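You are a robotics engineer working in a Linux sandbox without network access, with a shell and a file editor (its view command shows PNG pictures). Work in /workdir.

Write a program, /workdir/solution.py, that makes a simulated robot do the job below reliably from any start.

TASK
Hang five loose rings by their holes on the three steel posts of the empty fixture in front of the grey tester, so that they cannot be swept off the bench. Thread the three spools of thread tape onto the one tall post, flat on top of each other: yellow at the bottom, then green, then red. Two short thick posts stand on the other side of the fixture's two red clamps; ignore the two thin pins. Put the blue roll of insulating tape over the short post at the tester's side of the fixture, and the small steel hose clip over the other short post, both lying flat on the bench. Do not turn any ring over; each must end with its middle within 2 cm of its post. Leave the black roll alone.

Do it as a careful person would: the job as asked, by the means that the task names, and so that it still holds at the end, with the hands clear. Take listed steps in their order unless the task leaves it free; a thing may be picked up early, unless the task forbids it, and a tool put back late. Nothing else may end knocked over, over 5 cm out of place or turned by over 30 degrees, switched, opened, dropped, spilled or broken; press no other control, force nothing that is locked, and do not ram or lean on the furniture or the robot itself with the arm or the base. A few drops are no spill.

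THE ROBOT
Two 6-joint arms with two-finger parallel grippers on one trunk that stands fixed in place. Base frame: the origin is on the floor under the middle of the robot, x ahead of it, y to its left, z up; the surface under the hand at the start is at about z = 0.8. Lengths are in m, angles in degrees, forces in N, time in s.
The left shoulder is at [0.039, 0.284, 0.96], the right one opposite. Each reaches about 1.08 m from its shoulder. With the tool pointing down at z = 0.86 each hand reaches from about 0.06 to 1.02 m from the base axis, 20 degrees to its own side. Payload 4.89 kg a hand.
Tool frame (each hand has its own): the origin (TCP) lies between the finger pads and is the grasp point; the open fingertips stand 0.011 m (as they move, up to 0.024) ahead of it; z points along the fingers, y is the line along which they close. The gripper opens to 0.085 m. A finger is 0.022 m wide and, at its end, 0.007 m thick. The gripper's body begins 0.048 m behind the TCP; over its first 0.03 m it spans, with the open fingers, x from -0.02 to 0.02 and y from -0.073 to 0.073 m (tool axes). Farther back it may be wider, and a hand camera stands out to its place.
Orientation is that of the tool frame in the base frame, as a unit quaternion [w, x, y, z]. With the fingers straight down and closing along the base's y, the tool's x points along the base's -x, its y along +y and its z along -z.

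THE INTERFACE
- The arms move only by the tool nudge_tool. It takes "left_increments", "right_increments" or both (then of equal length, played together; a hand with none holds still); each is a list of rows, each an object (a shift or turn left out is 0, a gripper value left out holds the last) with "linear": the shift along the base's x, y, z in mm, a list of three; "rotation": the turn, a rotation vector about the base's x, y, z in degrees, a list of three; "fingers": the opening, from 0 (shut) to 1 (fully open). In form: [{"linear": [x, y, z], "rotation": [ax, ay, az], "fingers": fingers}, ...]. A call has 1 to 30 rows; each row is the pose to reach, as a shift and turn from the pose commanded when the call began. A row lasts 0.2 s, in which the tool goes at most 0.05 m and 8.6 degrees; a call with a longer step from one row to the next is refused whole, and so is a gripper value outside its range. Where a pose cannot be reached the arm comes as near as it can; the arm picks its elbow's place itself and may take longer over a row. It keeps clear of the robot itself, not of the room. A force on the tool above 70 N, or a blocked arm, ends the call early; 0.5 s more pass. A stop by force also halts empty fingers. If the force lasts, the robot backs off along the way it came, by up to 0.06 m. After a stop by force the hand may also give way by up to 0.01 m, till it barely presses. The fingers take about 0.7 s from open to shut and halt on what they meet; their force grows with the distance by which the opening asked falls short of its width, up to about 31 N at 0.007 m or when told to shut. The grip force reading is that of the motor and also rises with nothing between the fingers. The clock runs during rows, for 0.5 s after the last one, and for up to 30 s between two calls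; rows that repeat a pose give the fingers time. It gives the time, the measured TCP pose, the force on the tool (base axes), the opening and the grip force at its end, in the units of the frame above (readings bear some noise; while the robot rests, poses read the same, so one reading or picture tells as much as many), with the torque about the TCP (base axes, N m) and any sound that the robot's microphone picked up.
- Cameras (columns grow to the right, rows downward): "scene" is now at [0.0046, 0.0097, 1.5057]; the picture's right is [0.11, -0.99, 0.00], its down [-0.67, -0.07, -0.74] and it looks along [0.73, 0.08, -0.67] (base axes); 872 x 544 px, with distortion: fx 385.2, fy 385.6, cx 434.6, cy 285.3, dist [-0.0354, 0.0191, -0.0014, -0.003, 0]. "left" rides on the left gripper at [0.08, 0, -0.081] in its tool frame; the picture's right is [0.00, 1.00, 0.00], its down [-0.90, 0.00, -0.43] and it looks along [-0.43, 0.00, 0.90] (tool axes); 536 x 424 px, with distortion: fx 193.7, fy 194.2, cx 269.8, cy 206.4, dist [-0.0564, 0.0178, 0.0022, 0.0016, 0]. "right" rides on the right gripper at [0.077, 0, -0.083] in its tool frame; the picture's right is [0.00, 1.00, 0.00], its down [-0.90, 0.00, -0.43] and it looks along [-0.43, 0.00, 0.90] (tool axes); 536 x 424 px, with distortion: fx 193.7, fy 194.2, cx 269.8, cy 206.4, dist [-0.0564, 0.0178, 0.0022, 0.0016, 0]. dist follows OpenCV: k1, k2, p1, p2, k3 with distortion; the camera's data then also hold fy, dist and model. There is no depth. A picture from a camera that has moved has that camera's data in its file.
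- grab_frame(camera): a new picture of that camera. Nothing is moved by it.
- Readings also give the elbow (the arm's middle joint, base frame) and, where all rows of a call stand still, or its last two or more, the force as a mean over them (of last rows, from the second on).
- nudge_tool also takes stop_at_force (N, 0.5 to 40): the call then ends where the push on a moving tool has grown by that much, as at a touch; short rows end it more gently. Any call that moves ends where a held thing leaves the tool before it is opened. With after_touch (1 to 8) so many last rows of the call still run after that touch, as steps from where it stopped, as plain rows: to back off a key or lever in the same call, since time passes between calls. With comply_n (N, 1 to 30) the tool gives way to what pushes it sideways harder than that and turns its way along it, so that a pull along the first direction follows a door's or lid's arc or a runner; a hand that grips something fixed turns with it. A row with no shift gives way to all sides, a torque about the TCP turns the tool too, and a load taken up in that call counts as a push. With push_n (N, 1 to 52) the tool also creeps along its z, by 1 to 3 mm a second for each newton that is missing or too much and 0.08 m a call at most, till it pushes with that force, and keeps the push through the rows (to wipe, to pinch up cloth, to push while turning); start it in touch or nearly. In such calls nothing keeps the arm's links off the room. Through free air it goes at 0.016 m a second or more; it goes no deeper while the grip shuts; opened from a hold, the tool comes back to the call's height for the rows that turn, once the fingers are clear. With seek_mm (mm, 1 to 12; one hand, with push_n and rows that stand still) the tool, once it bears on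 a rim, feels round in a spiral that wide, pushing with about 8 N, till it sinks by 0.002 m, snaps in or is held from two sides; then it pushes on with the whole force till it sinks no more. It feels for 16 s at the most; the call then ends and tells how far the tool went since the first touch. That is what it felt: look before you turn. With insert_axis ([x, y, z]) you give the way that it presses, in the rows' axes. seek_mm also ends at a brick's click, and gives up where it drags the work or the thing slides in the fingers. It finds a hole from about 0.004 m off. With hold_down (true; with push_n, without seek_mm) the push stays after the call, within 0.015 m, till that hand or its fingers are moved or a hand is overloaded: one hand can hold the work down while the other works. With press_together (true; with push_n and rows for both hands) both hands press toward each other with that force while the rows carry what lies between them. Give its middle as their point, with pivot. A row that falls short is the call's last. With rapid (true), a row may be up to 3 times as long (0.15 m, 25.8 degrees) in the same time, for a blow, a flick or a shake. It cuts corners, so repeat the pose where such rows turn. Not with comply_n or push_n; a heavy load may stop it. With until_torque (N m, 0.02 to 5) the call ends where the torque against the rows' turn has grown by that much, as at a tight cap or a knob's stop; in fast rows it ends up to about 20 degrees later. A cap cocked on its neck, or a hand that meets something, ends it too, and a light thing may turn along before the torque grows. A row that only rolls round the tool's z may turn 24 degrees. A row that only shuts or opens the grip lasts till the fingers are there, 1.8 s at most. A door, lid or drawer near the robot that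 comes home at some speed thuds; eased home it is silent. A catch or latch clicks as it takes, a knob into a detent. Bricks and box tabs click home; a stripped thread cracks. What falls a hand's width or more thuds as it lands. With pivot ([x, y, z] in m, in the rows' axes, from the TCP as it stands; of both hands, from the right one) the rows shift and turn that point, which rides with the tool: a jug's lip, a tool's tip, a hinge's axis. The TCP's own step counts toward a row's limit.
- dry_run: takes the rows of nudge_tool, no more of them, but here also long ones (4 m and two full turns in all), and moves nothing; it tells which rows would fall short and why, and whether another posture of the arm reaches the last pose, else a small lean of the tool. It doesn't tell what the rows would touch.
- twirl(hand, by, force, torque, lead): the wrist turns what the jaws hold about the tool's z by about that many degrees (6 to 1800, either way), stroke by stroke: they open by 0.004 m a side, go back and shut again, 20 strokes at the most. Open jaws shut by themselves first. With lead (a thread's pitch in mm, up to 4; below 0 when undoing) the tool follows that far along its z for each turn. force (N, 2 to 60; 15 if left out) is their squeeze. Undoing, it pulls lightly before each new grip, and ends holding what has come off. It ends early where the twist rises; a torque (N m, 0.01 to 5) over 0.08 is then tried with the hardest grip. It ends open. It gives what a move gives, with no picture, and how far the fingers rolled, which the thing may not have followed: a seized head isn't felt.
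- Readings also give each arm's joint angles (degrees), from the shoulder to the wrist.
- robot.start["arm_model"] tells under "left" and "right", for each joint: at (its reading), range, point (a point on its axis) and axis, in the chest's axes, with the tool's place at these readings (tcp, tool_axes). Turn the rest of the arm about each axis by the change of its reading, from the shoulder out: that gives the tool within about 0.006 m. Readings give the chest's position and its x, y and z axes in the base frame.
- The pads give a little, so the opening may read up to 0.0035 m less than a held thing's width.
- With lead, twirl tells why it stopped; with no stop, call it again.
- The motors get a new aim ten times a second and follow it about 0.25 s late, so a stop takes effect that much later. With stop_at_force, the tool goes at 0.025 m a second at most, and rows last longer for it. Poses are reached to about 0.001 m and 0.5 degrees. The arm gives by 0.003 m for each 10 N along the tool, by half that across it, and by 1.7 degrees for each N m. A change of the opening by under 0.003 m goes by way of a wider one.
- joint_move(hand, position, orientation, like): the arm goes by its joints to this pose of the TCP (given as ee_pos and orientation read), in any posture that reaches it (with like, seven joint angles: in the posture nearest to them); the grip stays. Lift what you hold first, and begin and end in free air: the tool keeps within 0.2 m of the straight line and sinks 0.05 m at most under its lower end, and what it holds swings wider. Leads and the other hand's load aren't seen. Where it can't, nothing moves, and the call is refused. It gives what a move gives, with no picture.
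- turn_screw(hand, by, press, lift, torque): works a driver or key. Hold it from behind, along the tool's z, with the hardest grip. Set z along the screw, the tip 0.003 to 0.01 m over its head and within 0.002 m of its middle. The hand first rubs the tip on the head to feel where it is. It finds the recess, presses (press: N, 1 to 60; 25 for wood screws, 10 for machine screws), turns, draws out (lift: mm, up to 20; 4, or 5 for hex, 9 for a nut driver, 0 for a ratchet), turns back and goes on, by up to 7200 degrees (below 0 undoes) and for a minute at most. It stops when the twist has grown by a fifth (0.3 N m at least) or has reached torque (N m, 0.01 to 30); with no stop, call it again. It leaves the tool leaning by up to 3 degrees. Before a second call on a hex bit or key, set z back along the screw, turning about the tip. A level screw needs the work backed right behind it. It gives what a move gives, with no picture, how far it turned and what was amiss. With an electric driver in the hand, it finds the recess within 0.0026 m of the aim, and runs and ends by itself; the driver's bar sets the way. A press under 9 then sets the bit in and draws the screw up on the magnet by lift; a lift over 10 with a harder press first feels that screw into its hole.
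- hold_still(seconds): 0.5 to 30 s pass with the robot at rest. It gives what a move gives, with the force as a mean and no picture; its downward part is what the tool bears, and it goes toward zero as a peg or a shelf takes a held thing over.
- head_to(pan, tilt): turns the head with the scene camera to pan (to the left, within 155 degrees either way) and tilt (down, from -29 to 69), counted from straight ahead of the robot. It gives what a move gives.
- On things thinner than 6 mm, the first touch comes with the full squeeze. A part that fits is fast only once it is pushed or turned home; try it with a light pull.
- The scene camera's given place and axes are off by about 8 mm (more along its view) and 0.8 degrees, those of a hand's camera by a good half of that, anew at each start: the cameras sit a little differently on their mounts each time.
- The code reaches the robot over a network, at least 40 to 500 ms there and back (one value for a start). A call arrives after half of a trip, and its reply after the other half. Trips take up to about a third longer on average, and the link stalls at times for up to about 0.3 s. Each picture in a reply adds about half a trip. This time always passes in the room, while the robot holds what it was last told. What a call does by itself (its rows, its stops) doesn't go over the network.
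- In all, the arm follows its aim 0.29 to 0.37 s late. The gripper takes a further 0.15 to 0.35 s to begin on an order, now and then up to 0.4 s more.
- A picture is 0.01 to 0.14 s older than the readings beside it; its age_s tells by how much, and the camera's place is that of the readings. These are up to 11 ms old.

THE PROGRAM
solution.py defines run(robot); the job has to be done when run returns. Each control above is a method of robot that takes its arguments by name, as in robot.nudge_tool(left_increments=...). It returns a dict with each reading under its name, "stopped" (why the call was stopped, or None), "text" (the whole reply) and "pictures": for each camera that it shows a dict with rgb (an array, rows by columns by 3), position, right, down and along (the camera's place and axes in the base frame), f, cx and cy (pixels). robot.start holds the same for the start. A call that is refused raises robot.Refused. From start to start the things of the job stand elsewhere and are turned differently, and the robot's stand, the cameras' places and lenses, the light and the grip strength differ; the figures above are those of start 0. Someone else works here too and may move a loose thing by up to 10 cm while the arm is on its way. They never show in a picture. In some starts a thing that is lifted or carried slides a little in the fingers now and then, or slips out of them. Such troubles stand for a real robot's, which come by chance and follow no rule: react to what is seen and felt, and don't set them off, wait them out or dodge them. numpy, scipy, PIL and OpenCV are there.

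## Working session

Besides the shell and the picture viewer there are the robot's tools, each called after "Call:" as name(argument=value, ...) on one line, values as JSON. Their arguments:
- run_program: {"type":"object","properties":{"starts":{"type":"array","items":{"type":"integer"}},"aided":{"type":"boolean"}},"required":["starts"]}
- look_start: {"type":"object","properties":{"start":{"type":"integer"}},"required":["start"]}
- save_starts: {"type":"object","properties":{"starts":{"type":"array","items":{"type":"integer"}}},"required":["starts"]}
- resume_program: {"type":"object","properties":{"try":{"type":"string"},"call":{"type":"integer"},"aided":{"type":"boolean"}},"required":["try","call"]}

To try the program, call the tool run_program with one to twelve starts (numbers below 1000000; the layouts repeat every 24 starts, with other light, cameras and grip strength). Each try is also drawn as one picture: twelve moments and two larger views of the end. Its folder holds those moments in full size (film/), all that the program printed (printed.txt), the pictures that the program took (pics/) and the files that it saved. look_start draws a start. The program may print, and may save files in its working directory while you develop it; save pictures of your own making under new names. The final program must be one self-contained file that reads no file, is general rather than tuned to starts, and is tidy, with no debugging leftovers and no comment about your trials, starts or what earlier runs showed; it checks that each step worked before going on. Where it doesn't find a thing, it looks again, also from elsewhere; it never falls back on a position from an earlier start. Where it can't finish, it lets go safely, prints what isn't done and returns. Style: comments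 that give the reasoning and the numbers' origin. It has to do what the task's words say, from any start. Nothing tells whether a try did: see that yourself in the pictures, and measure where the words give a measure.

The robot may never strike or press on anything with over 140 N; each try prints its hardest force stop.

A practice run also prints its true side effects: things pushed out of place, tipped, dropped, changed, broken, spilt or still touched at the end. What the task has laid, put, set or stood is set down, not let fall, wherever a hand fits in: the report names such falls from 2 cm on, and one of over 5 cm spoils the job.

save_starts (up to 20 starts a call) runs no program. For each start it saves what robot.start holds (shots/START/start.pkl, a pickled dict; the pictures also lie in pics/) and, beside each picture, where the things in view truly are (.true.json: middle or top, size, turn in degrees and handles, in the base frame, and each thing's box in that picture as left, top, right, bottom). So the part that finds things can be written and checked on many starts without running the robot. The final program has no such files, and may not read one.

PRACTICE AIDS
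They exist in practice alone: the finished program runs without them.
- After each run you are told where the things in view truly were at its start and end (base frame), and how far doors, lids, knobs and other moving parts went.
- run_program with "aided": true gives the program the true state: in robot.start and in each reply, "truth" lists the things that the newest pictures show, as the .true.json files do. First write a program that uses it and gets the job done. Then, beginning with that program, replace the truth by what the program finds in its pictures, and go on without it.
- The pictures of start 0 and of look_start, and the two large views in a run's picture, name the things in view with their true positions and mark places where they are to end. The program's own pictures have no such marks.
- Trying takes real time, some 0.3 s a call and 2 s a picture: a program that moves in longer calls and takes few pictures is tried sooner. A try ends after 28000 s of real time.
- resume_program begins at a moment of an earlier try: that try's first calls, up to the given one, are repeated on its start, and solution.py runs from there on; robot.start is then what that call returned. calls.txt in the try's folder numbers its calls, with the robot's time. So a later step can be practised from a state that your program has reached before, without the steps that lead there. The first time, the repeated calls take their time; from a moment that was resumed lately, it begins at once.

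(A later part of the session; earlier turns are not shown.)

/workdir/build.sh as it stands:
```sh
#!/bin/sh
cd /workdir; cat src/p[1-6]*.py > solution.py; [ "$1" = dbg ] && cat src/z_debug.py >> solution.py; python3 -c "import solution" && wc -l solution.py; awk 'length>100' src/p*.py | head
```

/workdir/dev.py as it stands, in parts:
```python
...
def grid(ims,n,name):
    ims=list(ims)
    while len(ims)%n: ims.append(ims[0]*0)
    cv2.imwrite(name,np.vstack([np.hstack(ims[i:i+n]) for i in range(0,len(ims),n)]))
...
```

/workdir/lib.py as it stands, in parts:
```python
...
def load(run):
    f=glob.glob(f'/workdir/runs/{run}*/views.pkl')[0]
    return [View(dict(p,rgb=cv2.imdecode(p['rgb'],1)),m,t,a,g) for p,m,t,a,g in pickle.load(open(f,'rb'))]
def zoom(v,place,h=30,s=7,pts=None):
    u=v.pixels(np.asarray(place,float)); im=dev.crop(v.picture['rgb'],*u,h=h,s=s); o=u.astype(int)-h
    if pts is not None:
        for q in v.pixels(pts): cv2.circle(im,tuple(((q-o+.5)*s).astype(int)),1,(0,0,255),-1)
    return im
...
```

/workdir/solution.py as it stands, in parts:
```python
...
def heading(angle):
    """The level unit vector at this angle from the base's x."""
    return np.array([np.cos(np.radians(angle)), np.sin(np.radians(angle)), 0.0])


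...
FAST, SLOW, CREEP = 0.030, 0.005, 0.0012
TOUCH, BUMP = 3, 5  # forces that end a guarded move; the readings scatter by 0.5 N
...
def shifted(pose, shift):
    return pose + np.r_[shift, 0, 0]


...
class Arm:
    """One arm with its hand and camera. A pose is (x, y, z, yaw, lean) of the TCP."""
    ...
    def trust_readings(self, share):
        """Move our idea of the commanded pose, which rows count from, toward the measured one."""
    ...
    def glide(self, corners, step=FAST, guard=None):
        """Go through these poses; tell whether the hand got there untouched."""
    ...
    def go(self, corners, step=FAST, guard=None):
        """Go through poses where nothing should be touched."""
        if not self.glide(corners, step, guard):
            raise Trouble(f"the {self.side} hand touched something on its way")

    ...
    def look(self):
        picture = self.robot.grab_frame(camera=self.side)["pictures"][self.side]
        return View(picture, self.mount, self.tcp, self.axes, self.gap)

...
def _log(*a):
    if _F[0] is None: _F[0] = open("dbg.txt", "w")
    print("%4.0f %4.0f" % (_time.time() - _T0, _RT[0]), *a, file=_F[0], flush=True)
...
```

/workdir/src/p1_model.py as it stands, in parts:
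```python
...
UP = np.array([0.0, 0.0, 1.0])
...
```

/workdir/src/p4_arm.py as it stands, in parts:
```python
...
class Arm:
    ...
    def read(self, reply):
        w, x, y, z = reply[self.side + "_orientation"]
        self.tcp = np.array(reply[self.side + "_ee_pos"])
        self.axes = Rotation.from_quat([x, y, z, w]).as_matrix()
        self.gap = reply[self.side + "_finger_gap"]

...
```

```bash
cd /workdir && cat src/p5_plan.py src/p6_job.py
```

```text
# ----------------------------------------------------------------------------- planning

HOVER = 0.05  # how far over its grip the hand looks at a ring
TIGHT, AMPLE = 0.005, 0.010  # room round the hand; shapes are sampled every 4 to 7 mm
CELL = 0.005  # of the maps
SWERVES = (-0.18, -0.12, -0.06, 0.06, 0.12, 0.18)

Way = namedtuple("Way", "room poses width")  # poses lead in to a ring's place, and out again
NO_WAY = Way(-1.0, None, None)


def pose_for(place, held, yaw, lean):
    """The pose that brings the point `held` of the tool frame to `place`."""
    return np.r_[place - tool_axes(yaw, lean) @ held, yaw, lean]


def grips(ring, lean):
    """The (pose, width) of each way to grip a ring from outside, fingertips 2 mm off its base."""
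    if ring.is_clip:  # across the band with the pads clear of the screw's head, or over the screw
        options = [(ring.yaw + a, 0.019, -0.004) for a in (0, 180)]
        options += [(ring.yaw + a, 0.026, 0.0035) for a in (90, 270)]
    else:
        options = [(yaw, 2 * ring.radius, 0) for yaw in range(0, 360, 10)]
    if not ring.flat():  # only its level diameter can be gripped
        level = np.degrees(np.arctan2(ring.tilt[1], ring.tilt[0]))
        options = sorted(options, key=lambda o: abs(np.cos(np.radians(o[0] - level))))[:2]
    c, s = np.cos(np.radians(lean)), np.sin(np.radians(lean))
    for yaw, width, offset in options:
        tip = tip_ahead(width)
        # A leaning pad comes low only at its rear corner, so the ring is taken nearer to that.
        behind = tip * s - PAD_HALF_WIDTH * c * lean / 60
        above = tip * c + PAD_HALF_WIDTH * s + 0.002 - ring.height
        tcp = ring.place + offset * heading(ring.yaw) - behind * heading(yaw) + above * UP
        for whole_turn in (-360, 0, 360):
            yield np.r_[tcp, wrap(yaw) + whole_turn, lean], width


class Bench:
    """What stands where on the bench, and the ways of a hand between it."""

    def __init__(self, z, rings):
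        self.z, self.rings = z, rings
        self.grid = ground_grid((0.7, 0), 0.6, CELL, z)
        self.heights = np.zeros(self.grid.shape[:2])
        self.bare = np.zeros(self.grid.shape[:2], bool)
        self.solids = np.array([[2.0, 0, z]])

    def cells(self, points):
        index = np.round((points - self.grid[0, 0])[..., :2] / CELL).astype(int)
        return tuple(np.moveaxis(np.clip(index, 0, len(self.grid) - 1), -1, 0))

    def distances(self, points):
        """How far each point of the map lies beside the nearest of these points."""
        free = np.ones(self.grid.shape[:2], bool)
        free[self.cells(points)] = False
        return ndimage.distance_transform_edt(free) * CELL

    def map_bare(self, views):
        self.bare = mean_seen(view.sample("bench", self.grid) for view in views) > 0.6

    def map_things(self, views, origin, yaw):
        """Map the fixture from its known shape and all else from the views."""
        fixture = np.vstack([clamp_points()] + [drum(POST_RADIUS, -top[2], 0) + top
                                                for top in POSTS.values()])
        fixture = origin + fixture @ turn(yaw).T
        heights = map_heights(views, self.grid)
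        heights[self.distances(np.vstack([fixture, *self.ring_points()])) < 0.018] = 0
        # Steel mirrors the bench and is taken for air in places: close the gaps, add a rim.
        self.heights = ndimage.grey_dilation(ndimage.grey_closing(heights, 7), 3)
        # What is mapped under 45 mm may be a stain; it is flown over but bars no grip.
        tall = np.where(self.heights > 0.045, self.heights, 0)
        self.solids = np.vstack([fixture] + [self.grid[tall > z] + z * UP
                                             for z in np.arange(0, 0.25, CELL)])

    def ring_points(self, but=None):
        return [ring.place + ring.body(ring.yaw) for ring in self.rings
                if ring.place is not None and ring is not but]

    def on_post(self, ring, place):
        offset = self.solids - place
        return ((np.hypot(offset[:, 0], offset[:, 1]) < ring.hole) & (offset[:, 2] < 0)).any()

    def obstacles(self, ring, place):
        """All that is near `place` but the ring, what it lies on, and a post in its hole."""
        points = np.vstack([self.solids, *self.ring_points(but=ring)])
        beside = np.linalg.norm((points - place)[:, :2], axis=1)
        return points[(beside >= ring.hole * self.on_post(ring, place)) & (beside < 0.3)
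                      & (points[:, 2] > place[2] - ring.height + 0.002)]

    def best_way(self, arm, ring, place, options, picking):
        """The roomiest way to one of the options, or an ample one with less turning.

        An option is a pose, the width that is gripped, and the ring's points in the tool frame.
        The hand comes straight down, or down short of the place and then in along the bench,
        which gets it under a clamp's lever.
        """
        things = self.obstacles(ring, place)
        for_hand = for_ring = cKDTree(things)
        if picking:  # what the ring touches already does not keep it from being taken away
            apart = cKDTree(place + ring.body(ring.yaw)).query(things)[0]
            for_ring = cKDTree(things[apart > 0.008])
        options = sorted((option for option in options if arm.reaches(option[0])),
                         key=lambda option: (option[1], abs(option[0][3] - arm.pose[3])))
        best = NO_WAY
        for back in (0,) if self.on_post(ring, place) else (0, 0.06):
            for pose, width, body in options:
                foot = shifted(pose, 0.003 * UP - back * heading(pose[3]))
                poses, room = [shifted(foot, HOVER * UP), foot, pose], AMPLE
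                hand = np.vstack([hand_points(width + PLAY), hand_points(width)])
                for spot in [pose, *along(poses[::-1], 0.012), shifted(foot, 2 * HOVER * UP)]:
                    for tree, points, bonus in ((for_hand, hand, 0), (for_ring, body, 0.002)):
                        near = tree.query(placed(points, spot), distance_upper_bound=AMPLE)[0]
                        room = min(room, near.min() + bonus)
                    if room <= max(best.room, TIGHT):
                        break
                if room > max(best.room, TIGHT) and arm.reaches(poses[0]):
                    best = Way(room, poses, width)
                if best.room == AMPLE:
                    return best
        return best

    def way_to_pick(self, arm, ring, lean):
        body = ring.place + ring.body(ring.yaw)
        options = [(pose, width, (body - pose[:3]) @ tool_axes(*pose[3:]))
                   for pose, width in grips(ring, lean)]
        return self.best_way(arm, ring, ring.place, options, picking=True)

    def way_to_put(self, arm, ring, place, grip, held, width):
        """The way to bring a ring that was taken at the pose `grip` to `place`."""
        body = held + ring.body(ring.yaw) @ tool_axes(*grip[3:])
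        options = [(pose_for(place, held, yaw, grip[4]), width, body)
                   for yaw in range(-220, 221, 10)]
        return self.best_way(arm, ring, place, options, picking=False)

    def plan(self, ring, seat, arms):
        """The arm and the way to take a ring, and whether it can go to its seat in that grip.

        An upright hand and the first arm are best; a leaning hand reaches farther and gets
        under things.
        """
        best, merit = None, -1
        for lean, arm in product(range(0, 55, 5), arms):
            drawback = 0.0001 * lean + 0.001 * arms.index(arm)  # counted as lost room
            pick = self.way_to_pick(arm, ring, lean) if AMPLE - drawback > merit else NO_WAY
            if pick is NO_WAY:
                continue
            grip = pick.poses[-1]
            held = (ring.place - grip[:3]) @ tool_axes(*grip[3:])
            put = self.way_to_put(arm, ring, seat, grip, held, pick.width)
            direct = put is not NO_WAY and ring.flat()
            value = (min(pick.room, put.room) if direct else pick.room - 0.003) - drawback
            if value > merit:
                best, merit = (arm, pick, direct), value
        if best is None:
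            raise Trouble(f"no hand can get at the {ring.name}")
        return best

    def free_spots(self, near, room, but=None):
        """Points of bare bench with this much room round them, the nearest first."""
        taken = np.vstack([self.grid[~self.bare], self.solids, *self.ring_points(but)])
        spots = self.grid[::4, ::4][self.distances(taken)[::4, ::4] > room]
        return spots[np.argsort(np.linalg.norm((spots - near)[:, :2], axis=1))]

    def skyline(self, but):
        """How high a point of the hand must be over each cell, with 1 cm to spare all round."""
        tops, points = self.z + self.heights, np.vstack([self.solids, *self.ring_points(but)])
        np.maximum.at(tops, self.cells(points), points[:, 2])
        tops = cv2.dilate(tops, cv2.getStructuringElement(cv2.MORPH_ELLIPSE, (5, 5)))
        return np.maximum(tops + 0.010, self.z + LOWEST_MAPPED + 0.003)

    def route(self, arm, goal, points):
        """Poses from the hand's pose to over `goal` that keep these tool points clear.

        A ring is carried round tall things rather than over them, and no higher than it has to
        be, so that it cannot fall far.
        """
        skyline, start, routes = self.skyline(arm.load), arm.pose, []
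        aside = np.cross(UP, (goal - start)[:3])
        aside /= np.linalg.norm(aside) + 1e-9
        for share, swerve in [(0.5, 0), *product((0, 0.25, 0.5, 0.75), SWERVES)]:
            via = shifted(start + share * (goal - start), swerve * aside)
            path = np.vstack([start, along([start, via, goal], 0.01)])
            needs = np.array([(skyline[self.cells(p)] - p[:, 2]).max() + pose[2]
                              for pose in path for p in [placed(points, pose)]])
            keep = [0, -1] if arm.load else slice(None)
            needs[keep] = np.maximum(needs[keep], path[keep, 2])
            steps = np.arange(len(path))
            ramps = needs - 0.01 * np.maximum(np.abs(steps[:, None] - steps) - 1, 0)
            path[:, 2] = ramps.max(1)
            if all(map(arm.reaches, path)):
                routes.append((np.sum(path[:, 2] - self.z) + 2 * abs(swerve), path))
        if not routes:
            raise Trouble(f"there is no clear way for the {arm.side} hand")
        return min(routes, key=lambda route: route[0])[1]

# ------------------------------------------------------------------------------ the job

STATED_BENCH = 0.8
SURVEY = [(0.47, 0.27, 0), (0.49, 0.05, 0), (0.78, 0.05, 0), (0.75, 0.27, -30)]  # x, y, yaw
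ROUND_FIXTURE = [(40, 0), (-20, 15), (-80, 15), (-140, 0)]  # yaw, lean; both for the left hand


class Job:
    def __init__(self, robot):
        self.arms = [Arm(robot, "left"), Arm(robot, "right")]
        self.rings = make_rings()
        self.bench = Bench(STATED_BENCH, self.rings)

    # Getting about

    def travel(self, arm, goal):
        """Bring a hand over `goal`, with the other one out of its way. Low down it goes by feel."""
        for other in self.arms:
            if other is not arm:
                self.park(other)
        self.follow_route(arm, goal)

    def follow_route(self, arm, goal):
        points = hand_points(round(arm.gap, 3))
        if arm.load:
            points = np.vstack([points, arm.held + arm.load.body(arm.load.yaw) @ arm.axes])
        path = self.bench.route(arm, goal, points)
        for low, part in groupby(path, lambda pose: pose[2] < self.bench.z + 0.13):
            part = list(part)
            arm.go(part if low else part[:-1:3] + part[-1:], guard=BUMP if low else None)

    def park(self, arm):
        beside_trunk = np.array([0.36, 0.52 * arm.sign, self.bench.z + 0.32, 0, 0])
        if np.linalg.norm((arm.pose - beside_trunk)[:3]) > 0.02:
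            self.follow_route(arm, beside_trunk)

    def view_from(self, arm, x, y, height, yaw, lean=0):
        self.travel(arm, arm.within_reach(np.array([x, y, self.bench.z + height, yaw, lean])))
        return arm.look()

    def sweep(self, arm, yaw=0, height=0.24):
        """Views of the arm's half of the bench; turning the hand shifts what its fingers hide."""
        arm.set_gap(OPEN)
        return [self.view_from(arm, x, arm.sign * y, height, arm.sign * (turned + yaw))
                for x, y, turned in SURVEY]

    # Getting to know the bench

    def survey(self):
        for yaw in (0, -70):
            for arm in self.arms:
                arm.views += self.sweep(arm, yaw)
            views = [view for arm in self.arms for view in arm.views]
            self.feel_bench(self.arms[1], views)
            for origin, facing in find_fixture(views, self.bench.z)[:2]:
                if all(self.measure_fixture(arm, origin, facing) for arm in self.arms[::-1]):
                    return self.map_bench()
        raise Trouble("the empty fixture with its three posts was not found")

    def feel_bench(self, arm, views):
        """Take the bench's height from a light touch with the shut fingers on a bare spot."""
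        self.bench.map_bare(views)
        for spot in self.bench.free_spots((0.55, 0.1 * arm.sign, 0), 0.06)[:40:10]:
            over = np.r_[spot + (tip_ahead(0) + 0.03) * UP, 0, 0]
            arm.set_gap(0)
            self.travel(arm, over)
            touched = not arm.glide([shifted(over, -0.06 * UP)], CREEP, TOUCH)
            z = arm.tcp[2] - tip_ahead(0)
            arm.go([shifted(over, 0.1 * UP)])
            arm.set_gap(OPEN)
            if touched and abs(z - STATED_BENCH) < 0.03:
                self.bench = Bench(z, self.rings)
                return
        raise Trouble("the bench was not felt where it should be")

    def measure_fixture(self, arm, origin, facing):
        """Look at the fixture from four sides, calibrate the camera, and find the posts."""
        x, y, _ = origin + (-0.03, 0.04 * arm.sign, 0)
        close = [self.view_from(arm, x, y, 0.15, arm.sign * yaw, lean)
                 for yaw, lean in ROUND_FIXTURE]
        arm.views += close
        if not calibrate(arm.views[-8:], origin):
            return False
        arm.posts = {name: find_post(close, origin + turn(facing) @ top, 0.018)
                     for name, top in POSTS.items()}
        return all(top is not None for top in arm.posts.values()) and fixture_pose(arm.posts)

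    def map_bench(self):
        views = [view for arm in self.arms for view in arm.views]
        for ring in self.rings:
            find_ring(ring, views, self.level(ring, (0.6, 0)), 0.42)
        self.bench.map_bare(views)
        self.bench.map_things(views, *fixture_pose(self.arms[0].posts))

    # Keeping track of the rings

    def level(self, ring, where):
        """The place of a ring that lies flat on the bench there."""
        return np.r_[where[:2], self.bench.z + ring.height]

    def seat(self, ring, arm):
        """The place of a ring that hangs on its post."""
        if ring.under:
            return self.seat(ring.under, arm) + ring.height * UP
        return self.level(ring, arm.posts[ring.post])

    def sight(self, ring, view):
        """Bring a ring's place up to date; tell whether the view shows it."""
        if ring.place is None:
            return False
        return (find_ring(ring, [view], ring.place, 0.01)
                or find_ring(ring, [view], self.level(ring, ring.place), 0.13))

    def glance(self, arm, wanted):
        """Take a picture, for any loose ring may have been moved; tell if it shows this one."""
        view = arm.look()
        for ring in self.rings:
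            if ring is not wanted and not ring.hung:
                self.sight(ring, view)
        seen = self.sight(wanted, view)
        off = wanted.place - self.seat(wanted, arm)
        wanted.hung = bool(seen and wanted.flat() and abs(off[2]) < 0.004
                           and np.hypot(*off[:2]) < wanted.hole - 0.002)
        return seen

    def search(self, ring):
        """Look for a ring from three sides of its last place, and then all over the bench."""
        if ring.place is not None:
            arm = self.arms[int(ring.place[1] < 0)]
            arm.set_gap(OPEN)
            for yaw in (-90, 20, -150):
                x, y, _ = ring.place + 0.03 * heading(arm.sign * yaw)
                view = self.view_from(arm, x, y, 0.15, arm.sign * yaw)
                if self.sight(ring, view) or find_ring(ring, [view], self.level(ring, (x, y)), 0.3):
                    return
        for yaw, arm in product((-70, 0), self.arms):
            if find_ring(ring, self.sweep(arm, yaw, 0.2), self.level(ring, (0.6, 0)), 0.48):
                return
        raise Trouble(f"the {ring.name} is nowhere to be seen")

    # Handling a ring

    def approach(self, ring):
        """Hover over a ring until a fresh picture bears out the plan; None if it already hangs."""
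        arms = self.arms if ring.post == "tall" else self.arms[::-1]  # the post's side first
        looked = None
        for _ in range(5):
            if ring.place is None:
                self.search(ring)
            arm, way, direct = self.bench.plan(ring, self.seat(ring, arms[0]), arms)
            hover = way.poses[0]
            off = np.abs(hover - arm.pose)
            if arm is looked and off[:3].max() < 0.008 and off[3:].max() < 12:
                arm.set_gap(way.width + PLAY)
                return arm, way, direct
            arm.set_gap(way.width + PLAY)
            self.travel(arm, hover)
            arm.go([hover], SLOW, BUMP)
            looked = arm if self.glance(arm, ring) else self.search(ring)
            if ring.hung:
                return None
        raise Trouble(f"the {ring.name} was never where it had been seen")

    def pick(self, arm, ring, way):
        """Come down round the ring, see that it is still there, grip it and take it out."""
        grip, arm.way_out = way.poses[-1], way.poses[-2::-1]
        if not arm.glide(way.poses, SLOW / 2, TOUCH):
            if np.linalg.norm(arm.tcp - grip[:3]) > 0.003:
                arm.way_out = [shifted(arm.pose, 0.003 * UP)] + [
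                    pose for pose in arm.way_out if pose[2] > arm.tcp[2] - 0.003]
                raise Trouble(f"the fingers touched something short of the {ring.name}")
        place, _, share = fit_ring(ring, [arm.look()], ring.place, tilt=ring.tilt)
        if ring.flat() and (share < 0.45 or np.linalg.norm(place - ring.place) > 0.004):
            raise Trouble(f"the {ring.name} is no longer between the fingers")
        held = (place - arm.tcp) @ arm.axes
        held[1] = (ring.place - grip[:3]) @ arm.axes[:, 1]  # the fingers centre it
        arm.set_gap(ring.squeeze)
        if not -0.0045 < arm.gap - way.width < 0.002:  # the pads give by up to 3.5 mm
            gap = arm.gap
            arm.set_gap(way.width + PLAY)
            raise Trouble(f"the fingers shut to {1000 * gap:.0f} mm on the {ring.name}")
        arm.load, arm.held = ring, held
        arm.grip, arm.width = arm.pose, way.width
        arm.go(arm.way_out[:1], SLOW, BUMP)
        arm.way_out = []

    def measure_load(self, arm, view):
        """See where the ring sits in the fingers; it may have slid since it was gripped."""
        ring, expected = arm.load, arm.load_place()
        fits = [fit_ring(ring, [view], expected + shift * arm.axes[:, 0])
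                for shift in (0, -0.004, 0.004)]
        place, _, share = max(fits, key=lambda fit: fit[2])
        if share < 0.7 or np.linalg.norm(place - expected) > 0.0025:
            place, tilt, share = fit_ring(ring, [view], place, LOOSE)
            if share < 0.5 or np.linalg.norm(tilt) > np.radians(8):
                raise Trouble(f"the {ring.name} has turned in the fingers")
        arm.held = (place - arm.tcp) @ arm.axes

    def thread(self, arm):
        """Carry the ring to its post and let it down over it."""
        ring = arm.load
        top, seat = arm.posts[ring.post], self.seat(ring, arm)
        way = self.bench.way_to_put(arm, ring, seat, arm.grip, arm.held, arm.width)
        if way is NO_WAY:
            raise Trouble(f"there is no room at the post for the {ring.name}")

        def over_post(height):
            return pose_for(top + (ring.height + height) * UP, arm.held, *way.poses[-1][3:])

        # From 22 mm up the camera sees the post's top past the clip, so that its own errors
        # cancel; the clip has about 2 mm of play, the other rings 7 mm and more.
        look = 0.022 if ring.is_clip else 0.008
        self.travel(arm, over_post(look))
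        for _ in range(4):
            arm.go([over_post(look)], SLOW, BUMP)
            view = arm.look()
            self.measure_load(arm, view)
            seen = find_post([view], top, 0.003) if ring.is_clip else None
            top = top if seen is None else seen
            arm.go([over_post(0.005)], SLOW, BUMP)
            arm.glide([over_post(seat[2] - ring.height - top[2] - 0.005)], CREEP, TOUCH)
            underside = arm.load_place()[2] - ring.height
            if underside < top[2] - 0.008:
                return self.let_go(arm, seat)
            # It bears on the post's top, which tells how low it really hangs in the fingers.
            arm.held = arm.held + (top[2] - underside) * UP @ arm.axes
            arm.go([shifted(arm.pose, 0.006 * UP)], SLOW)
        raise Trouble(f"the {ring.name} does not go over its post")

    def set_aside(self, arm):
        """Set the ring down on a free spot, where it lies flat and can be gripped afresh."""
        ring = arm.load
        for spot in self.bench.free_spots(arm.load_place(), ring.radius + 0.045, ring)[:60]:
            place = self.level(ring, spot)
            if not all(a.reaches(np.r_[place + 0.07 * UP, 0, 15]) for a in self.arms):
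                continue
            way = self.bench.way_to_put(arm, ring, place, arm.grip, arm.held, arm.width)
            if way.room == AMPLE:
                self.travel(arm, way.poses[1])
                arm.glide([shifted(way.poses[-1], -0.005 * UP)], CREEP, TOUCH)
                return self.let_go(arm, place)
        raise Trouble(f"there is no free spot for the {ring.name}")

    def let_go(self, arm, place):
        ring, arm.load = arm.load, None
        ring.place, ring.tilt = np.r_[arm.load_place()[:2], place[2]], np.zeros(2)
        arm.set_gap(arm.gap + 0.010)
        arm.go([shifted(arm.pose, HOVER * UP)], SLOW)

    def recover(self):
        """After trouble: leave a tight place, and put down what is held or note where it fell."""
        for arm in self.arms:
            ring = arm.load
            if ring and not arm.holds():
                arm.load, seat, fell_at = None, self.seat(ring, arm), arm.load_place()
                over_post = np.linalg.norm((fell_at - seat)[:2]) < ring.hole
                ring.place = seat if over_post else self.level(ring, fell_at)
                ring.tilt = np.zeros(2)
                arm.set_gap(arm.width + 0.008)
            way_out, arm.way_out = arm.way_out, []
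            if way_out:
                arm.go(way_out, SLOW, 3 * BUMP)
            if arm.load:
                self.set_aside(arm)

    def hang(self, ring):
        for _ in range(8):
            try:
                self.recover()
                plan = self.approach(ring)
                if plan:
                    arm, way, direct = plan
                    self.pick(arm, ring, way)
                    self.thread(arm) if direct else self.set_aside(arm)
                    self.glance(arm, ring)
            except Trouble as trouble:
                print(f"{ring.name}: {trouble}")
            if ring.hung:
                return


def run(robot):
    job = Job(robot)
    wanted = [ring for ring in job.rings if ring.post]
    try:
        job.survey()
        for ring in wanted:
            if ring.under is None or ring.under.hung:
                job.hang(ring)
        job.recover()
        for arm in job.arms:
            job.park(arm)
    except Trouble as trouble:
        print(f"Stopped: {trouble}")
    left = [ring.name for ring in wanted if not ring.hung]
    print("Not hung: " + ", ".join(left) if left else "All five rings hang on their posts.")
```

```bash
cd /workdir && cat src/z_debug.py src/x_exp1.py lib.py dev.py t8.py; ls runs; nproc; cat runs/008_start42/calls.txt | tail -40
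```

```text
# ---- development-only logging
import time as _time, pickle as _pickle, traceback as _tb
np.set_printoptions(suppress=True, precision=4, linewidth=200)
_V, _T0, _F, _RT = [], _time.time(), [None], [0]
def _log(*a):
    if _F[0] is None: _F[0] = open("dbg.txt", "w")
    print("%4.0f %4.0f" % (_time.time() - _T0, _RT[0]), *a, file=_F[0], flush=True)
def _wrap(owner, name, after):
    f = owner[name] if isinstance(owner, dict) else getattr(owner, name)
    def g(*a, **k):
        r = f(*a, **k); after(r, *a, **k); return r
    if isinstance(owner, dict): owner[name] = g
    else: setattr(owner, name, g)
def _look(v, arm):
    v.n = len(_V); _V.append((dict(v.picture, rgb=cv2.imencode(".png", v.picture["rgb"])[1]), v.mount, v.tcp, v.axes, v.gap)); _log("look", v.n, arm.side, arm.pose.round(3))
_wrap(Arm, "look", _look)
def _read(r, arm, reply):
    _RT[0] = reply["t"]
    if reply.get("stopped"): _log("  stop", arm.side, arm.tcp, reply[arm.side + "_ft_force"], arm.gap, reply["stopped"][:90])
    for l in reply.get("text", "").splitlines():
        if "sound" in l.lower(): _log("  ", l[:120])
_wrap(Arm, "read", _read)
_fits = []
_wrap(globals(), "fit_ring", lambda r, ring, views, guess, freedom=FLAT, tilt=0: _fits.append("%s%.2f" % ("F" if freedom is FLAT else "L", r[2]) + ("" if freedom is FLAT else "(z%.0f t%.0f)" % ((r[0][2] - guess[2]) * 1000, np.degrees(np.linalg.norm(r[1]))))))
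def _fs():
    s = " ".join(_fits[:10]); _fits.clear(); return s
def _fr(r, ring, views, guess, within):
    s = _fs()
    if r or ring is _W[0]: _log("  find", ring.name, within, r, ring.place, np.degrees(ring.tilt).round(), ring.yaw, s)
_W = [None]
_wrap(globals(), "find_ring", _fr)
_wrap(globals(), "find_fixture", lambda r, *a: _log("fixture", r))
_wrap(globals(), "calibrate", lambda r, v, m: _log("calibrate", r, v[0].mount[:3] * 1000, np.degrees(v[0].mount[3:])))
_wrap(globals(), "find_post", lambda r, v, g, w: _log("  post", r, None if r is None else (r - g) * 1000))
_wrap(Bench, "plan", lambda r, b, ring, *a: _log("plan", ring.name, r[0].side, r[1].poses[-1].round(3), "room %.0f w %.0f back %.0f" % (r[1].room * 1000, r[1].width * 1000, np.linalg.norm((r[1].poses[0] - r[1].poses[-1])[:2]) * 1000), r[2]))
_wrap(Bench, "route", lambda r, b, arm, *a: arm.load and _log("  route", len(r), "z", np.median(r[:, 2]).round(3), r[:, 2].max().round(3)))
_wrap(Job, "feel_bench", lambda r, job, *a: _log("bench", job.bench.z))
_wrap(Job, "pick", lambda r, job, arm, *a: _log("picked gap", arm.gap, "held", arm.held * 1000, _fs()))
_wrap(Job, "measure_load", lambda r, job, arm, v: _log("  load gap", arm.gap, "held", arm.held * 1000, _fs()))
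_lg = Job.let_go
def _let_go(job, arm, place):
    _log("let go off by", (arm.load_place() - place) * 1000); _lg(job, arm, place)
Job.let_go = _let_go
_hang = Job.hang
def _h(job, ring):
    _W[0] = ring; _log("=====", ring.name); _hang(job, ring); _log("hung" if ring.hung else "NOT HUNG", ring.name)
Job.hang = _h
_ti = Trouble.__init__
def _t(self, *a):
    _ti(self, *a); _log("TROUBLE", *a, _fs())
Trouble.__init__ = _t
_run = run
def run(robot):
    try: _run(robot)
    except Exception:
        _log(_tb.format_exc()); raise
    finally:
        _log("end"); _pickle.dump(_V, open("views.pkl", "wb"))

def run(robot):
    job = Job(robot); arm = job.arms[1]; clip = job.rings[4]
    th = robot.start["truth"]; th = th["things"] if isinstance(th, dict) else th
    c = [t for t in th if t["name"] == "hose clip"][0]
    F = np.r_[np.array([t for t in th if t["name"] == "blue bench top"][0]["top"][:2]) + (-.1, -.02), 0.8]
    job.measure_fixture(arm, F, 0)
    job.bench.solids = F + clamp_points()
    clip.place = np.r_[c["centre"][:2], 0.809]
    for yaw in (-140, -70, 0, 70, 140):
        v = job.view_from(arm, *clip.place[:2], 0.10, yaw); find_ring(clip, [v], clip.place, 0.03)
    way = job.bench.way_to_pick(arm, clip, 0)
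    arm.set_gap(way.width + PLAY); job.travel(arm, way.poses[0]); arm.go([way.poses[0]]); job.sight(clip, arm.look())
    way = job.bench.way_to_pick(arm, clip, 0); job.pick(arm, clip, way); arm.look()
    for yaw in (-140, -70, 0, 70, 140):
        job.travel(arm, np.r_[F + (-0.14, -0.14, 0.055), yaw, 0]); arm.look()
    top = arm.posts["near"]
    def over(h, off=(0, 0, 0)): return pose_for(top + off + (clip.height + h) * UP, arm.held, 80, 0)
    job.travel(arm, over(0.008))
    for a in (80, 170, 260, 350):
        for d in (2, 3, 4):
            off = d / 1000 * heading(a)
            arm.go([over(0.005, off)], SLOW, BUMP)
            arm.glide([over(-0.024, off)], CREEP, TOUCH)
            e = (arm.load_place() - top) * 1000
            _log("TEST", a, d, "off", e[:2].round(1), "underside", round(e[2] - 9 + 20, 1))
            arm.go([shifted(arm.pose, (top[2] + 0.015 - arm.load_place()[2]) * UP)], SLOW)
            if e[2] > 0: break
        arm.look()
    arm.go([over(0.005)], SLOW, BUMP); arm.glide([over(-0.024)], CREEP, TOUCH); arm.look()
    job.let_go(arm, job.seat(clip, arm)); arm.look()
    for yaw in (20, -60, -130):
        job.view_from(arm, *top[:2], 0.11, yaw)
_run = run
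def run(robot):
    try: _run(robot)
    except Exception: _log(_tb.format_exc())
    finally: _pickle.dump(_V, open("views.pkl", "wb"))
import time,pickle,sys,glob
exec(''.join(open(f).read() for f in sorted(glob.glob('/workdir/src/p[1-6]*.py'))))
np.set_printoptions(suppress=True,precision=4,linewidth=200)
import dev
def load(run):
    f=glob.glob(f'/workdir/runs/{run}*/views.pkl')[0]
    return [View(dict(p,rgb=cv2.imdecode(p['rgb'],1)),m,t,a,g) for p,m,t,a,g in pickle.load(open(f,'rb'))]
def zoom(v,place,h=30,s=7,pts=None):
    u=v.pixels(np.asarray(place,float)); im=dev.crop(v.picture['rgb'],*u,h=h,s=s); o=u.astype(int)-h
    if pts is not None:
        for q in v.pixels(pts): cv2.circle(im,tuple(((q-o+.5)*s).astype(int)),1,(0,0,255),-1)
    return im
def whole(v): return v.picture['rgb'][...,::-1]
import cv2,numpy as np,pickle
def pics(path):
    P=[list(r['pictures'].values())[0] for r in pickle.load(open(path,'rb'))]
    return [dict(p,cx=p['cx']-.5,cy=p['cy']-.5) for p in P]
def crop(rgb,u,v,h=40,s=6):
    a=cv2.copyMakeBorder(rgb[:,:,::-1],h,h,h,h,cv2.BORDER_CONSTANT)
    u=int(u);v=int(v)
    return cv2.resize(a[v:v+2*h,u:u+2*h],None,fx=s,fy=s,interpolation=cv2.INTER_CUBIC)
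def grid(ims,n,name):
    ims=list(ims)
    while len(ims)%n: ims.append(ims[0]*0)
    cv2.imwrite(name,np.vstack([np.hstack(ims[i:i+n]) for i in range(0,len(ims),n)]))
from scipy.spatial.transform import Rotation as Rot
def project(p,X,c=None):
    R=np.array([p['right'],p['down'],p['along']]); t=np.array(p['position'])
    Y=(np.asarray(X,float)-t)@R.T
    if c is not None: Y=(Y-c[:3])@Rot.from_rotvec(c[3:6]).as_matrix()
    x=Y[...,0]/Y[...,2]; y=Y[...,1]/Y[...,2]; k1,k2,p1,p2,k3=p['dist']; r=x*x+y*y
    g=1+k1*r+k2*r*r+k3*r**3
    xd=x*g+2*p1*x*y+p2*(r+2*x*x); yd=y*g+p1*(r+2*y*y)+2*p2*x*y
    return np.stack([p['f']*xd+p['cx'],p['fy']*yd+p['cy']],-1)
def top(p,c,z,half,res,cal=None):
    g=np.arange(-half,half,res)+res/2
    X=np.stack(np.broadcast_arrays(c[0]-g[:,None],c[1]-g[None,:],z),-1)
    uv=project(p,X,cal).astype(np.float32)
    return cv2.remap(p['rgb'][:,:,::-1],uv[...,0],uv[...,1],cv2.INTER_CUBIC)
import json
def start(s):
    d=pickle.load(open(f'shots/{s}/start.pkl','rb')); th={}
    for c in ['scene','left','right']:
        for t in json.load(open(f'shots/{s}/pics/000_{c}.true.json'))['things']:
            th[(t['name'],tuple(t.get('centre',t.get('top'))))]=t
    return d,list(th.values())
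import time,pickle,sys,glob
exec(''.join(open(f).read() for f in sorted(glob.glob('src/p[1-6]*.py'))))
np.set_printoptions(suppress=True,precision=3,linewidth=200)
import dev
A=[View(*a) for a in pickle.load(open(f'v/views23.pkl','rb'))]
r0=make_rings()
for r in r0: find_ring(r,A,np.array([0.6,0,0.8+r.height]),0.42); print(r.name,r.place,r.yaw)
b0=Bench(0.8,r0); b0.map_bare(A); F0=np.array([0.81,0.05,0.8]); b0.map_things(A,F0,0)
for r in r0: b0.bare|=b0.distances(r.place[None])<0.05
class R: pass
for s in map(int,sys.argv[1:] or range(24)):
    d,th=dev.start(s); rb=R(); rb.start=d; job=Job(rb)
    F=np.r_[np.array([t for t in th if t['name']=='blue bench top'][0]['top'][:2])+(-.1,-.02),0.8]
    b=job.bench; sh=np.round((F-F0)[:2]/CELL).astype(int)
    b.heights=np.roll(b0.heights,sh,(0,1)); b.bare=np.roll(b0.bare,sh,(0,1)); b.solids=b0.solids+F-F0
    sp=[t for t in th if t['name']=='thread tape spool']; ro=[t for t in th if t['name']=='insulating tape']; c=[t for t in th if t['name']=='hose clip']
    ro.sort(key=lambda t:t['centre'][1])
    for r,t in zip(job.rings,sp+ro[:1]+c+ro[1:]):
        r.place=np.r_[t['centre'][:2],0.8+r.height]; r.yaw=t['yaw']
    for a in job.arms: a.posts={n:F+p for n,p in POSTS.items()}
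    o=[]; t0=time.time()
    for r in job.rings[:5]:
        arms=job.arms if r.post=='tall' else job.arms[::-1]
        try:
            seat=job.seat(r,arms[0]); arm,way,direct=b.plan(r,seat,arms); g=way.poses[-1]
            P=b.route(arm,way.poses[0],hand_points(way.width+PLAY))
            txt='%s y%d l%d r%.0f%s%s'%(arm.side[0],g[3],g[4],way.room*1000,' w26' if way.width==0.026 else '',' back' if np.linalg.norm((way.poses[0]-g)[:2])>0.01 else '')
            arm.pose=way.poses[1]; arm.held=(r.place-g[:3])@tool_axes(*g[3:]); arm.load=r
            if direct:
                w=b.way_to_put(arm,r,seat,g,arm.held,way.width)
                goal=pose_for(arm.posts[r.post]+(r.height+(0.022 if r.is_clip else 0.008))*UP,arm.held,*w.poses[-1][3:])
                P=b.route(arm,goal,np.vstack([hand_points(way.width),arm.held+r.body(r.yaw)@tool_axes(*g[3:])]))
                txt+=' >y%d r%.0f h%.0f/%.0f'%(w.poses[-1][3],w.room*1000,(np.median(P[:,2])-g[2])*1000,(P[:,2].max()-g[2])*1000); arm.pose=w.poses[0]
            else: txt+=' ASIDE'
            arm.load=None; r.place=seat; r.hung=True
        except Trouble as e: txt=str(e)
        o.append(txt)
    print(s,' | '.join(o),round(time.time()-t0))
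003_start0
004_start0
005_start23
005_start4
006_start0
007_start0
008_start12
008_start42
008_start6
2
38 100.3 s grab_frame
39 104.6 s nudge_tool
40 104.7 s grab_frame
41 109.0 s nudge_tool
42 109.1 s grab_frame
43 116.1 s nudge_tool
44 117.2 s nudge_tool
45 119.2 s nudge_tool
46 120.3 s nudge_tool
47 120.5 s grab_frame
48 121.7 s nudge_tool
49 123.3 s nudge_tool
50 124.4 s nudge_tool
51 124.6 s grab_frame
52 125.8 s nudge_tool
53 131.4 s nudge_tool
54 133.6 s nudge_tool
55 134.7 s nudge_tool
56 139.6 s nudge_tool
57 141.6 s nudge_tool
58 142.7 s nudge_tool
59 147.7 s nudge_tool
60 149.6 s nudge_tool
61 149.8 s grab_frame
62 151.0 s nudge_tool
63 152.8 s nudge_tool
64 153.9 s nudge_tool
65 154.1 s grab_frame
66 155.3 s nudge_tool
67 160.1 s nudge_tool
68 160.3 s grab_frame
69 161.7 s nudge_tool
70 164.8 s nudge_tool
71 165.0 s grab_frame
72 168.9 s nudge_tool
73 169.0 s grab_frame
74 173.6 s nudge_tool
75 173.8 s grab_frame
76 178.0 s nudge_tool
77 178.2 s grab_frame
```

```bash
cd /workdir && grep -E "TEST|stop|post|picked|let go" runs/008_start42/dbg.txt | cut -c1-170; echo; grep -E "TEST|post|picked|let go" runs/008_start12/dbg.txt | cut -c1-170
cat > t10.py <<'E'
from lib import *
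ims=[]
for r in ('008_start12','008_start42'):
    V=load(r); print(len(V))
    import re
    txt=open(f'runs/{r}/dbg.txt').read()
    p=[np.array(m.split(),float) for m in re.findall(r'post \[([^\]]*)\]',txt)][2]
    for v in V[-5:]: ims.append(zoom(v,p-0.012*UP,h=28,s=5))
dev.grid(ims,5,'v/a.png')
E
python3 t10.py
```

```text
  20   21   post [0.7895 0.097  0.855 ] [-1.5 -1.   0. ]
  21   21   post [ 0.854  -0.0525  0.82  ] [0.  0.5 0. ]
  21   21   post [ 0.7662 -0.0525  0.82  ] [0.25 0.5  0.  ]
  59   75 picked gap 0.0182 held [ 4.8203  0.0718 16.9996] F0.98
 106  119   stop right [ 0.7672 -0.046   0.8476] [-0.2, 0.5, 0.4] 0.0182 stopped in row 6 (right hand): the force on the tool changed by as much as was asked; the 
 106  119 TEST 80 2 off [0.  1.7] underside 21.6
 110  123   stop right [ 0.7658 -0.0469  0.8478] [-0.8, 0.6, -0.2] 0.0182 stopped in row 5 (right hand): the force on the tool changed by as much as was asked; the 
 110  123 TEST 170 2 off [-1.3  0.9] underside 21.8
 118  131   stop right [ 0.7669 -0.0497  0.826 ] [0.0, -0.1, 0.6] 0.0182 stopped in row 25 (right hand): the force on the tool changed by as much as was asked; the
 118  131 TEST 260 2 off [-0.3 -2. ] underside 0.0
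 125  140   stop right [ 0.7669 -0.0509  0.8298] [-0.9, 0.5, 0.8] 0.0182 stopped in row 21 (right hand): the force on the tool changed by as much as was asked; the
 125  140 TEST 260 3 off [-0.2 -3.2] underside 3.8
 132  148   stop right [ 0.767  -0.0516  0.8297] [0.6, -0.1, 0.1] 0.0182 stopped in row 22 (right hand): the force on the tool changed by as much as was asked; the
 132  148 TEST 260 4 off [-0.2 -3.7] underside 3.7
 137  153   stop right [ 0.7691 -0.0482  0.8477] [-0.5, 0.2, 0.4] 0.0182 stopped in row 6 (right hand): the force on the tool changed by as much as was asked; the 
 137  153 TEST 350 2 off [ 1.9 -0.5] underside 21.7
 144  160   stop right [ 0.7666 -0.0474  0.8297] [0.8, 0.4, 0.4] 0.0182 stopped in row 21 (right hand): the force on the tool changed by as much as was asked; the
 145  160 let go off by [-0.3895  0.3     3.7106]

  18   21   post [0.7395 0.1963 0.855 ] [-1.5  -1.75  0.  ]
  19   21   post [0.8045 0.047  0.82  ] [0.5 0.  0. ]
  19   21   post [0.7165 0.0465 0.82  ] [ 0.5 -0.5  0. ]
  55   74 picked gap 0.0184 held [-3.5501 -0.0255 17.6936] F1.00
 102  116 TEST 80 2 off [-0.4  2.4] underside 22.2
 109  123 TEST 170 2 off [-1.1 -0.2] underside 4.2
 114  128 TEST 170 3 off [-3.5  0.5] underside 22.0
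 121  136 TEST 260 2 off [-0.5 -3. ] underside 4.0
 125  141 TEST 260 3 off [ 0.7 -3. ] underside 22.1
 130  145 TEST 350 2 off [1.  0.2] underside 22.1
 137  153 let go off by [-0.0535  0.0894  3.9866]
26
26
```

View /workdir/v/a.png

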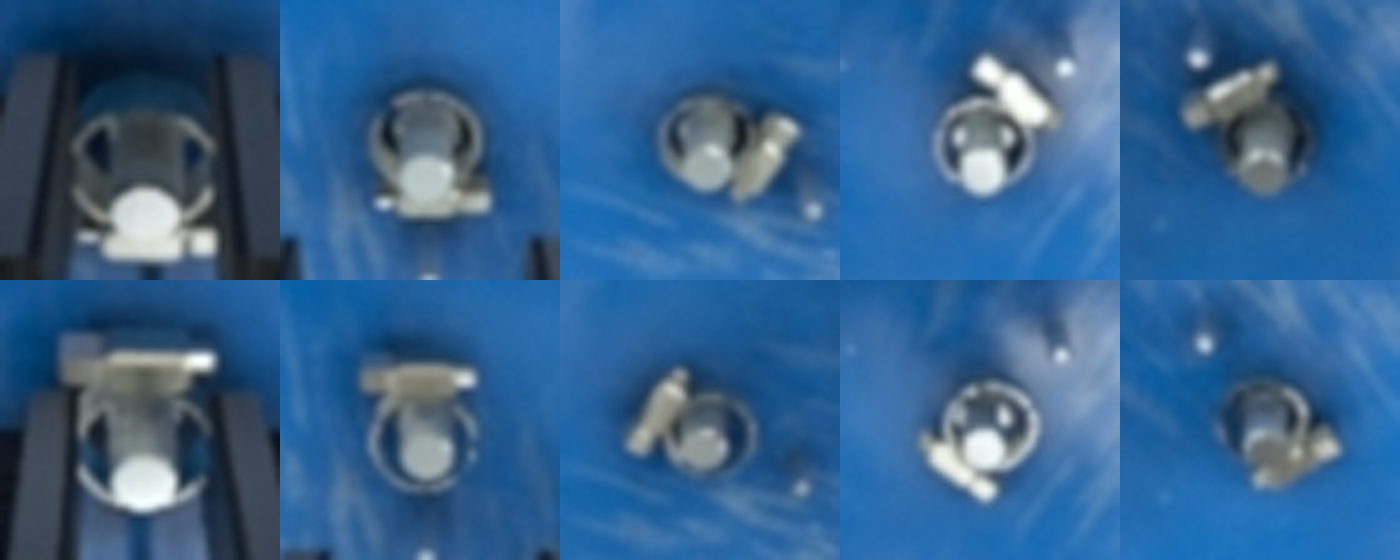

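```bash
cd /workdir && sed -n 40,48p runs/008_start42/calls.txt; cat > src/x_exp2.py <<'E'

def run(robot):
    class R: pass
    st = dict(robot.start)
    arm = Arm(robot, "right")
    _log("start", arm.pose, arm.gap)
    C = np.array([0.7669, -0.0497, 0.826])
    def at(h, off=(0, 0, 0)): return np.r_[C + off + h * UP, arm.pose[3:]]
    def seek(mm, push):
        r = robot.nudge_tool(right_increments=[{"linear": [0, 0, 0]}] * 3, push_n=push, seek_mm=mm, insert_axis=[0, 0, -1])
        arm.read(r); arm.trust_readings(1)
        _log("  SEEK", ((arm.tcp - C) * 1000).round(1), r["right_ft_force"], r["right_ft_torque"], arm.gap, r["stopped"])
        print(r["text"])
    for a, d in ((0, 1.5), (90, 3), (200, 3.5), (300, 2), (140, 4.5)):
        off = d / 1000 * heading(a)
        arm.go([at(0.028, off)], SLOW, BUMP)
        arm.glide([at(-0.004, off)], CREEP, TOUCH)
        _log("TEST", a, d, ((arm.tcp - C) * 1000).round(1))
        for k in range(3):
            if arm.tcp[2] - C[2] > 0.002:
                seek(4, 6)
        arm.look()
        arm.go([shifted(arm.pose, (C[2] + 0.03 - arm.tcp[2]) * UP)], SLOW)
    arm.look()
_run = run
def run(robot):
    try: _run(robot)
    except Exception: _log(_tb.format_exc())
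    finally: _pickle.dump(_V, open("views.pkl", "wb"))
E
./build.sh dbg && cat src/x_exp2.py >> solution.py
```

```text
40 104.7 s grab_frame
41 109.0 s nudge_tool
42 109.1 s grab_frame
43 116.1 s nudge_tool
44 117.2 s nudge_tool
45 119.2 s nudge_tool
46 120.3 s nudge_tool
47 120.5 s grab_frame
48 121.7 s nudge_tool
1279 solution.py
```

Call:
resume_program(try="008_start42", call=43)

```text
start 42: the program ran to its end; ended at 213 s after 30 calls; force stops 0; side effects: clip is still touched; picture: runs/009_start42/film.png
truly, at the start (base frame, m): hose clip middle [0.617, -0.128, 0.804], turned -8.0 degrees; blue bench top top [0.91, 0.02, 0.8], turned -90.0 degrees; insulating tape middle [0.545, -0.139, 0.809], turned 112.0 degrees; thread tape spool middle [0.507, 0.143, 0.807], turned 24.0 degrees; thread tape spool middle [0.496, -0.021, 0.807], turned -97.0 degrees; thread tape spool middle [0.624, 0.046, 0.807], turned -13.0 degrees; loose bypass pump outlet elbow middle [0.653, 0.271, 0.851], turned to 0.0 degrees (shut 0.0, open -90.0); bypass pump middle [0.715, 0.355, 0.847], turned -90.0 degrees; loose bypass pump inlet elbow middle [0.777, 0.271, 0.851], turned to 0.0 degrees (shut 0.0, open -90.0); insulating tape middle [0.57, 0.268, 0.809], turned -90.0 degrees; pressure switch pump middle [0.714, -0.391, 0.847], turned -90.0 degrees; loose bypass pump connector middle [0.823, 0.308, 0.807], turned -86.0 degrees; loose switch pump outlet elbow middle [0.653, -0.464, 0.851], turned to 0.0 degrees (shut 0.0, open -90.0); red pump lead middle [0.789, 0.432, 0.806]; black pump lead middle [0.792, 0.438, 0.806]; test front clamp lever middle [0.695, 0.0, 0.851], turned to 42.0 degrees (shut 0.0, open 42.0)
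truly, at the end (base frame, m): hose clip middle [0.766, -0.056, 0.835], turned -100.0 degrees; blue bench top top [0.91, 0.02, 0.8], turned -90.0 degrees; insulating tape middle [0.545, -0.139, 0.809], turned 112.0 degrees; thread tape spool middle [0.507, 0.143, 0.807], turned 24.0 degrees; thread tape spool middle [0.496, -0.021, 0.807], turned -97.0 degrees; thread tape spool middle [0.624, 0.046, 0.807], turned -13.0 degrees; test front clamp arm middle [0.737, 0.0, 0.845], turned to 80.0 degrees (shut 0.0, open 80.0); test front clamp lever middle [0.695, 0.0, 0.851], turned to 42.0 degrees (shut 0.0, open 42.0); test rear clamp arm middle [0.883, 0.0, 0.845], turned to 80.0 degrees (shut 0.0, open 80.0); test rear clamp lever middle [0.925, 0.0, 0.851], turned to 42.0 degrees (shut 0.0, open 42.0); green suction coupling middle [0.895, -0.232, 0.811], turned 4.0 degrees; black pump lead middle [0.792, -0.297, 0.806]; pump run switch middle [1.016, 0.015, 0.863], turned to -18.0 degrees (shut -18.0, open 18.0); red pump lead middle [0.789, -0.303, 0.806]; suction hose middle [0.952, -0.257, 0.813]; voltage dial middle [1.017, 0.085, 0.868], turned to 0.0 degrees (shut 0.0, open 240.0)
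truly, parts that move: loose bypass pump outlet elbow turns from 0 (shut) to -90 (open) degrees: 0 at the start, 0 to 0 on the way, 0 at the end; loose bypass pump inlet elbow turns from 0 (shut) to -90 (open) degrees: 0 at the start, 0 to 0 on the way, 0 at the end; loose switch pump outlet elbow turns from 0 (shut) to -90 (open) degrees: 0 at the start, 0 to 0 on the way, 0 at the end; test front clamp lever turns from 0 (shut) to 42 (open) degrees: 42 at the start, 42 to 42 on the way, 42 at the end; test front clamp arm turns from 0 (shut) to 80 (open) degrees: 80 at the start, 80 to 80 on the way, 80 at the end; loose switch pump inlet elbow turns from 0 (shut) to -90 (open) degrees: 0 at the start, 0 to 0 on the way, 0 at the end; test rear clamp arm turns from 0 (shut) to 80 (open) degrees: 80 at the start, 80 to 80 on the way, 80 at the end; test rear clamp lever turns from 0 (shut) to 42 (open) degrees: 42 at the start, 42 to 42 on the way, 42 at the end
ght tool went since the first touch: [-0.0019, 0.0013, -0.0039]
chest position: [-0.0001, 0.0002, 0.9599]
chest axes: [[1.0, -0.0001, 0.0], [0.0001, 1.0, -0.0001], [0.0, 0.0001, 1.0]]
head pan, tilt: [-3.1, 41.6]
stopped in row 3 (right hand): it sank and bears again, or is held from two sides; the commanded pose is now the measured one
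t: 203.1
left_ee_pos: [0.3607, 0.5189, 1.1193]
left_orientation: [0.0, 0.0, 1.0, 0.0]
left_ft_force: [0.2, -0.3, 0.5]
left_mean force: [0.01, -0.01, 0.04]
left_ft_torque: [-0.01, -0.01, 0.02]
left_finger_gap: 0.0851
left_grasp_force: 0.1
left_joint angles: [-43.2, -28.7, 0.0, 114.5, 85.8, 90.0, -43.3]
left_elbow: [-0.082, 0.2738, 1.3341]
right_ee_pos: [0.766, -0.0486, 0.8293]
right_orientation: [0.0, -0.64, 0.768, -0.002]
right_ft_force: [0.2, 0.1, 0.6]
right_mean force: [-0.53, 0.02, 4.0]
right_ft_torque: [-0.04, -0.01, 0.01]
right_finger_gap: 0.0178
right_grasp_force: 23.5
right_joint angles: [18.1, 50.5, 0.0, 63.5, 114.1, 90.2, -61.5]
right_elbow: [0.3682, -0.3117, 1.2302]
right joints allow a turn about the tool's z of: [230.0, -110.0]
the right tool went since the first touch: [0.0025, -0.0017, -0.018]
chest position: [-0.0001, 0.0002, 0.9599]
chest axes: [[1.0, 0.0, 0.0], [0.0, 1.0, 0.0], [0.0, 0.0, 1.0]]
head pan, tilt: [-3.1, 41.6]
stopped in row 3 (right hand): it sank and bears again, or is held from two sides; the commanded pose is now the measured one
t: 210.2
left_ee_pos: [0.3607, 0.519, 1.1193]
left_orientation: [0.0, 0.0, 1.0, 0.0]
left_ft_force: [-0.5, -1.4, -0.4]
left_mean force: [0.08, 0.0, 0.05]
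left_ft_torque: [-0.02, 0.02, -0.04]
left_finger_gap: 0.0851
left_grasp_force: 0.0
left_joint angles: [-43.2, -28.7, 0.0, 114.5, 85.8, 90.0, -43.3]
left_elbow: [-0.082, 0.2738, 1.3341]
right_ee_pos: [0.7661, -0.0501, 0.8256]
right_orientation: [0.004, -0.641, 0.767, -0.004]
right_ft_force: [0.8, 0.6, 0.2]
right_mean force: [0.48, -0.43, 5.33]
right_ft_torque: [-0.02, -0.02, 0.01]
right_finger_gap: 0.0178
right_grasp_force: 23.1
right_joint angles: [18.0, 50.4, 0.0, 64.4, 115.5, 90.2, -61.7]
right_elbow: [0.368, -0.3098, 1.2304]
right joints allow a turn about the tool's z of: [230.0, -110.0]
the right tool went since the first touch: [0.0, -0.0013, -0.0038]
chest position: [-0.0001, 0.0002, 0.9599]
chest axes: [[1.0, 0.0, 0.0], [0.0, 1.0, 0.0], [0.0, 0.0, 1.0]]
head pan, tilt: [-3.1, 41.6]
stopped in row 3 (right hand): it sank and bears again, or is held from two sides; the commanded pose is now the measured one
```

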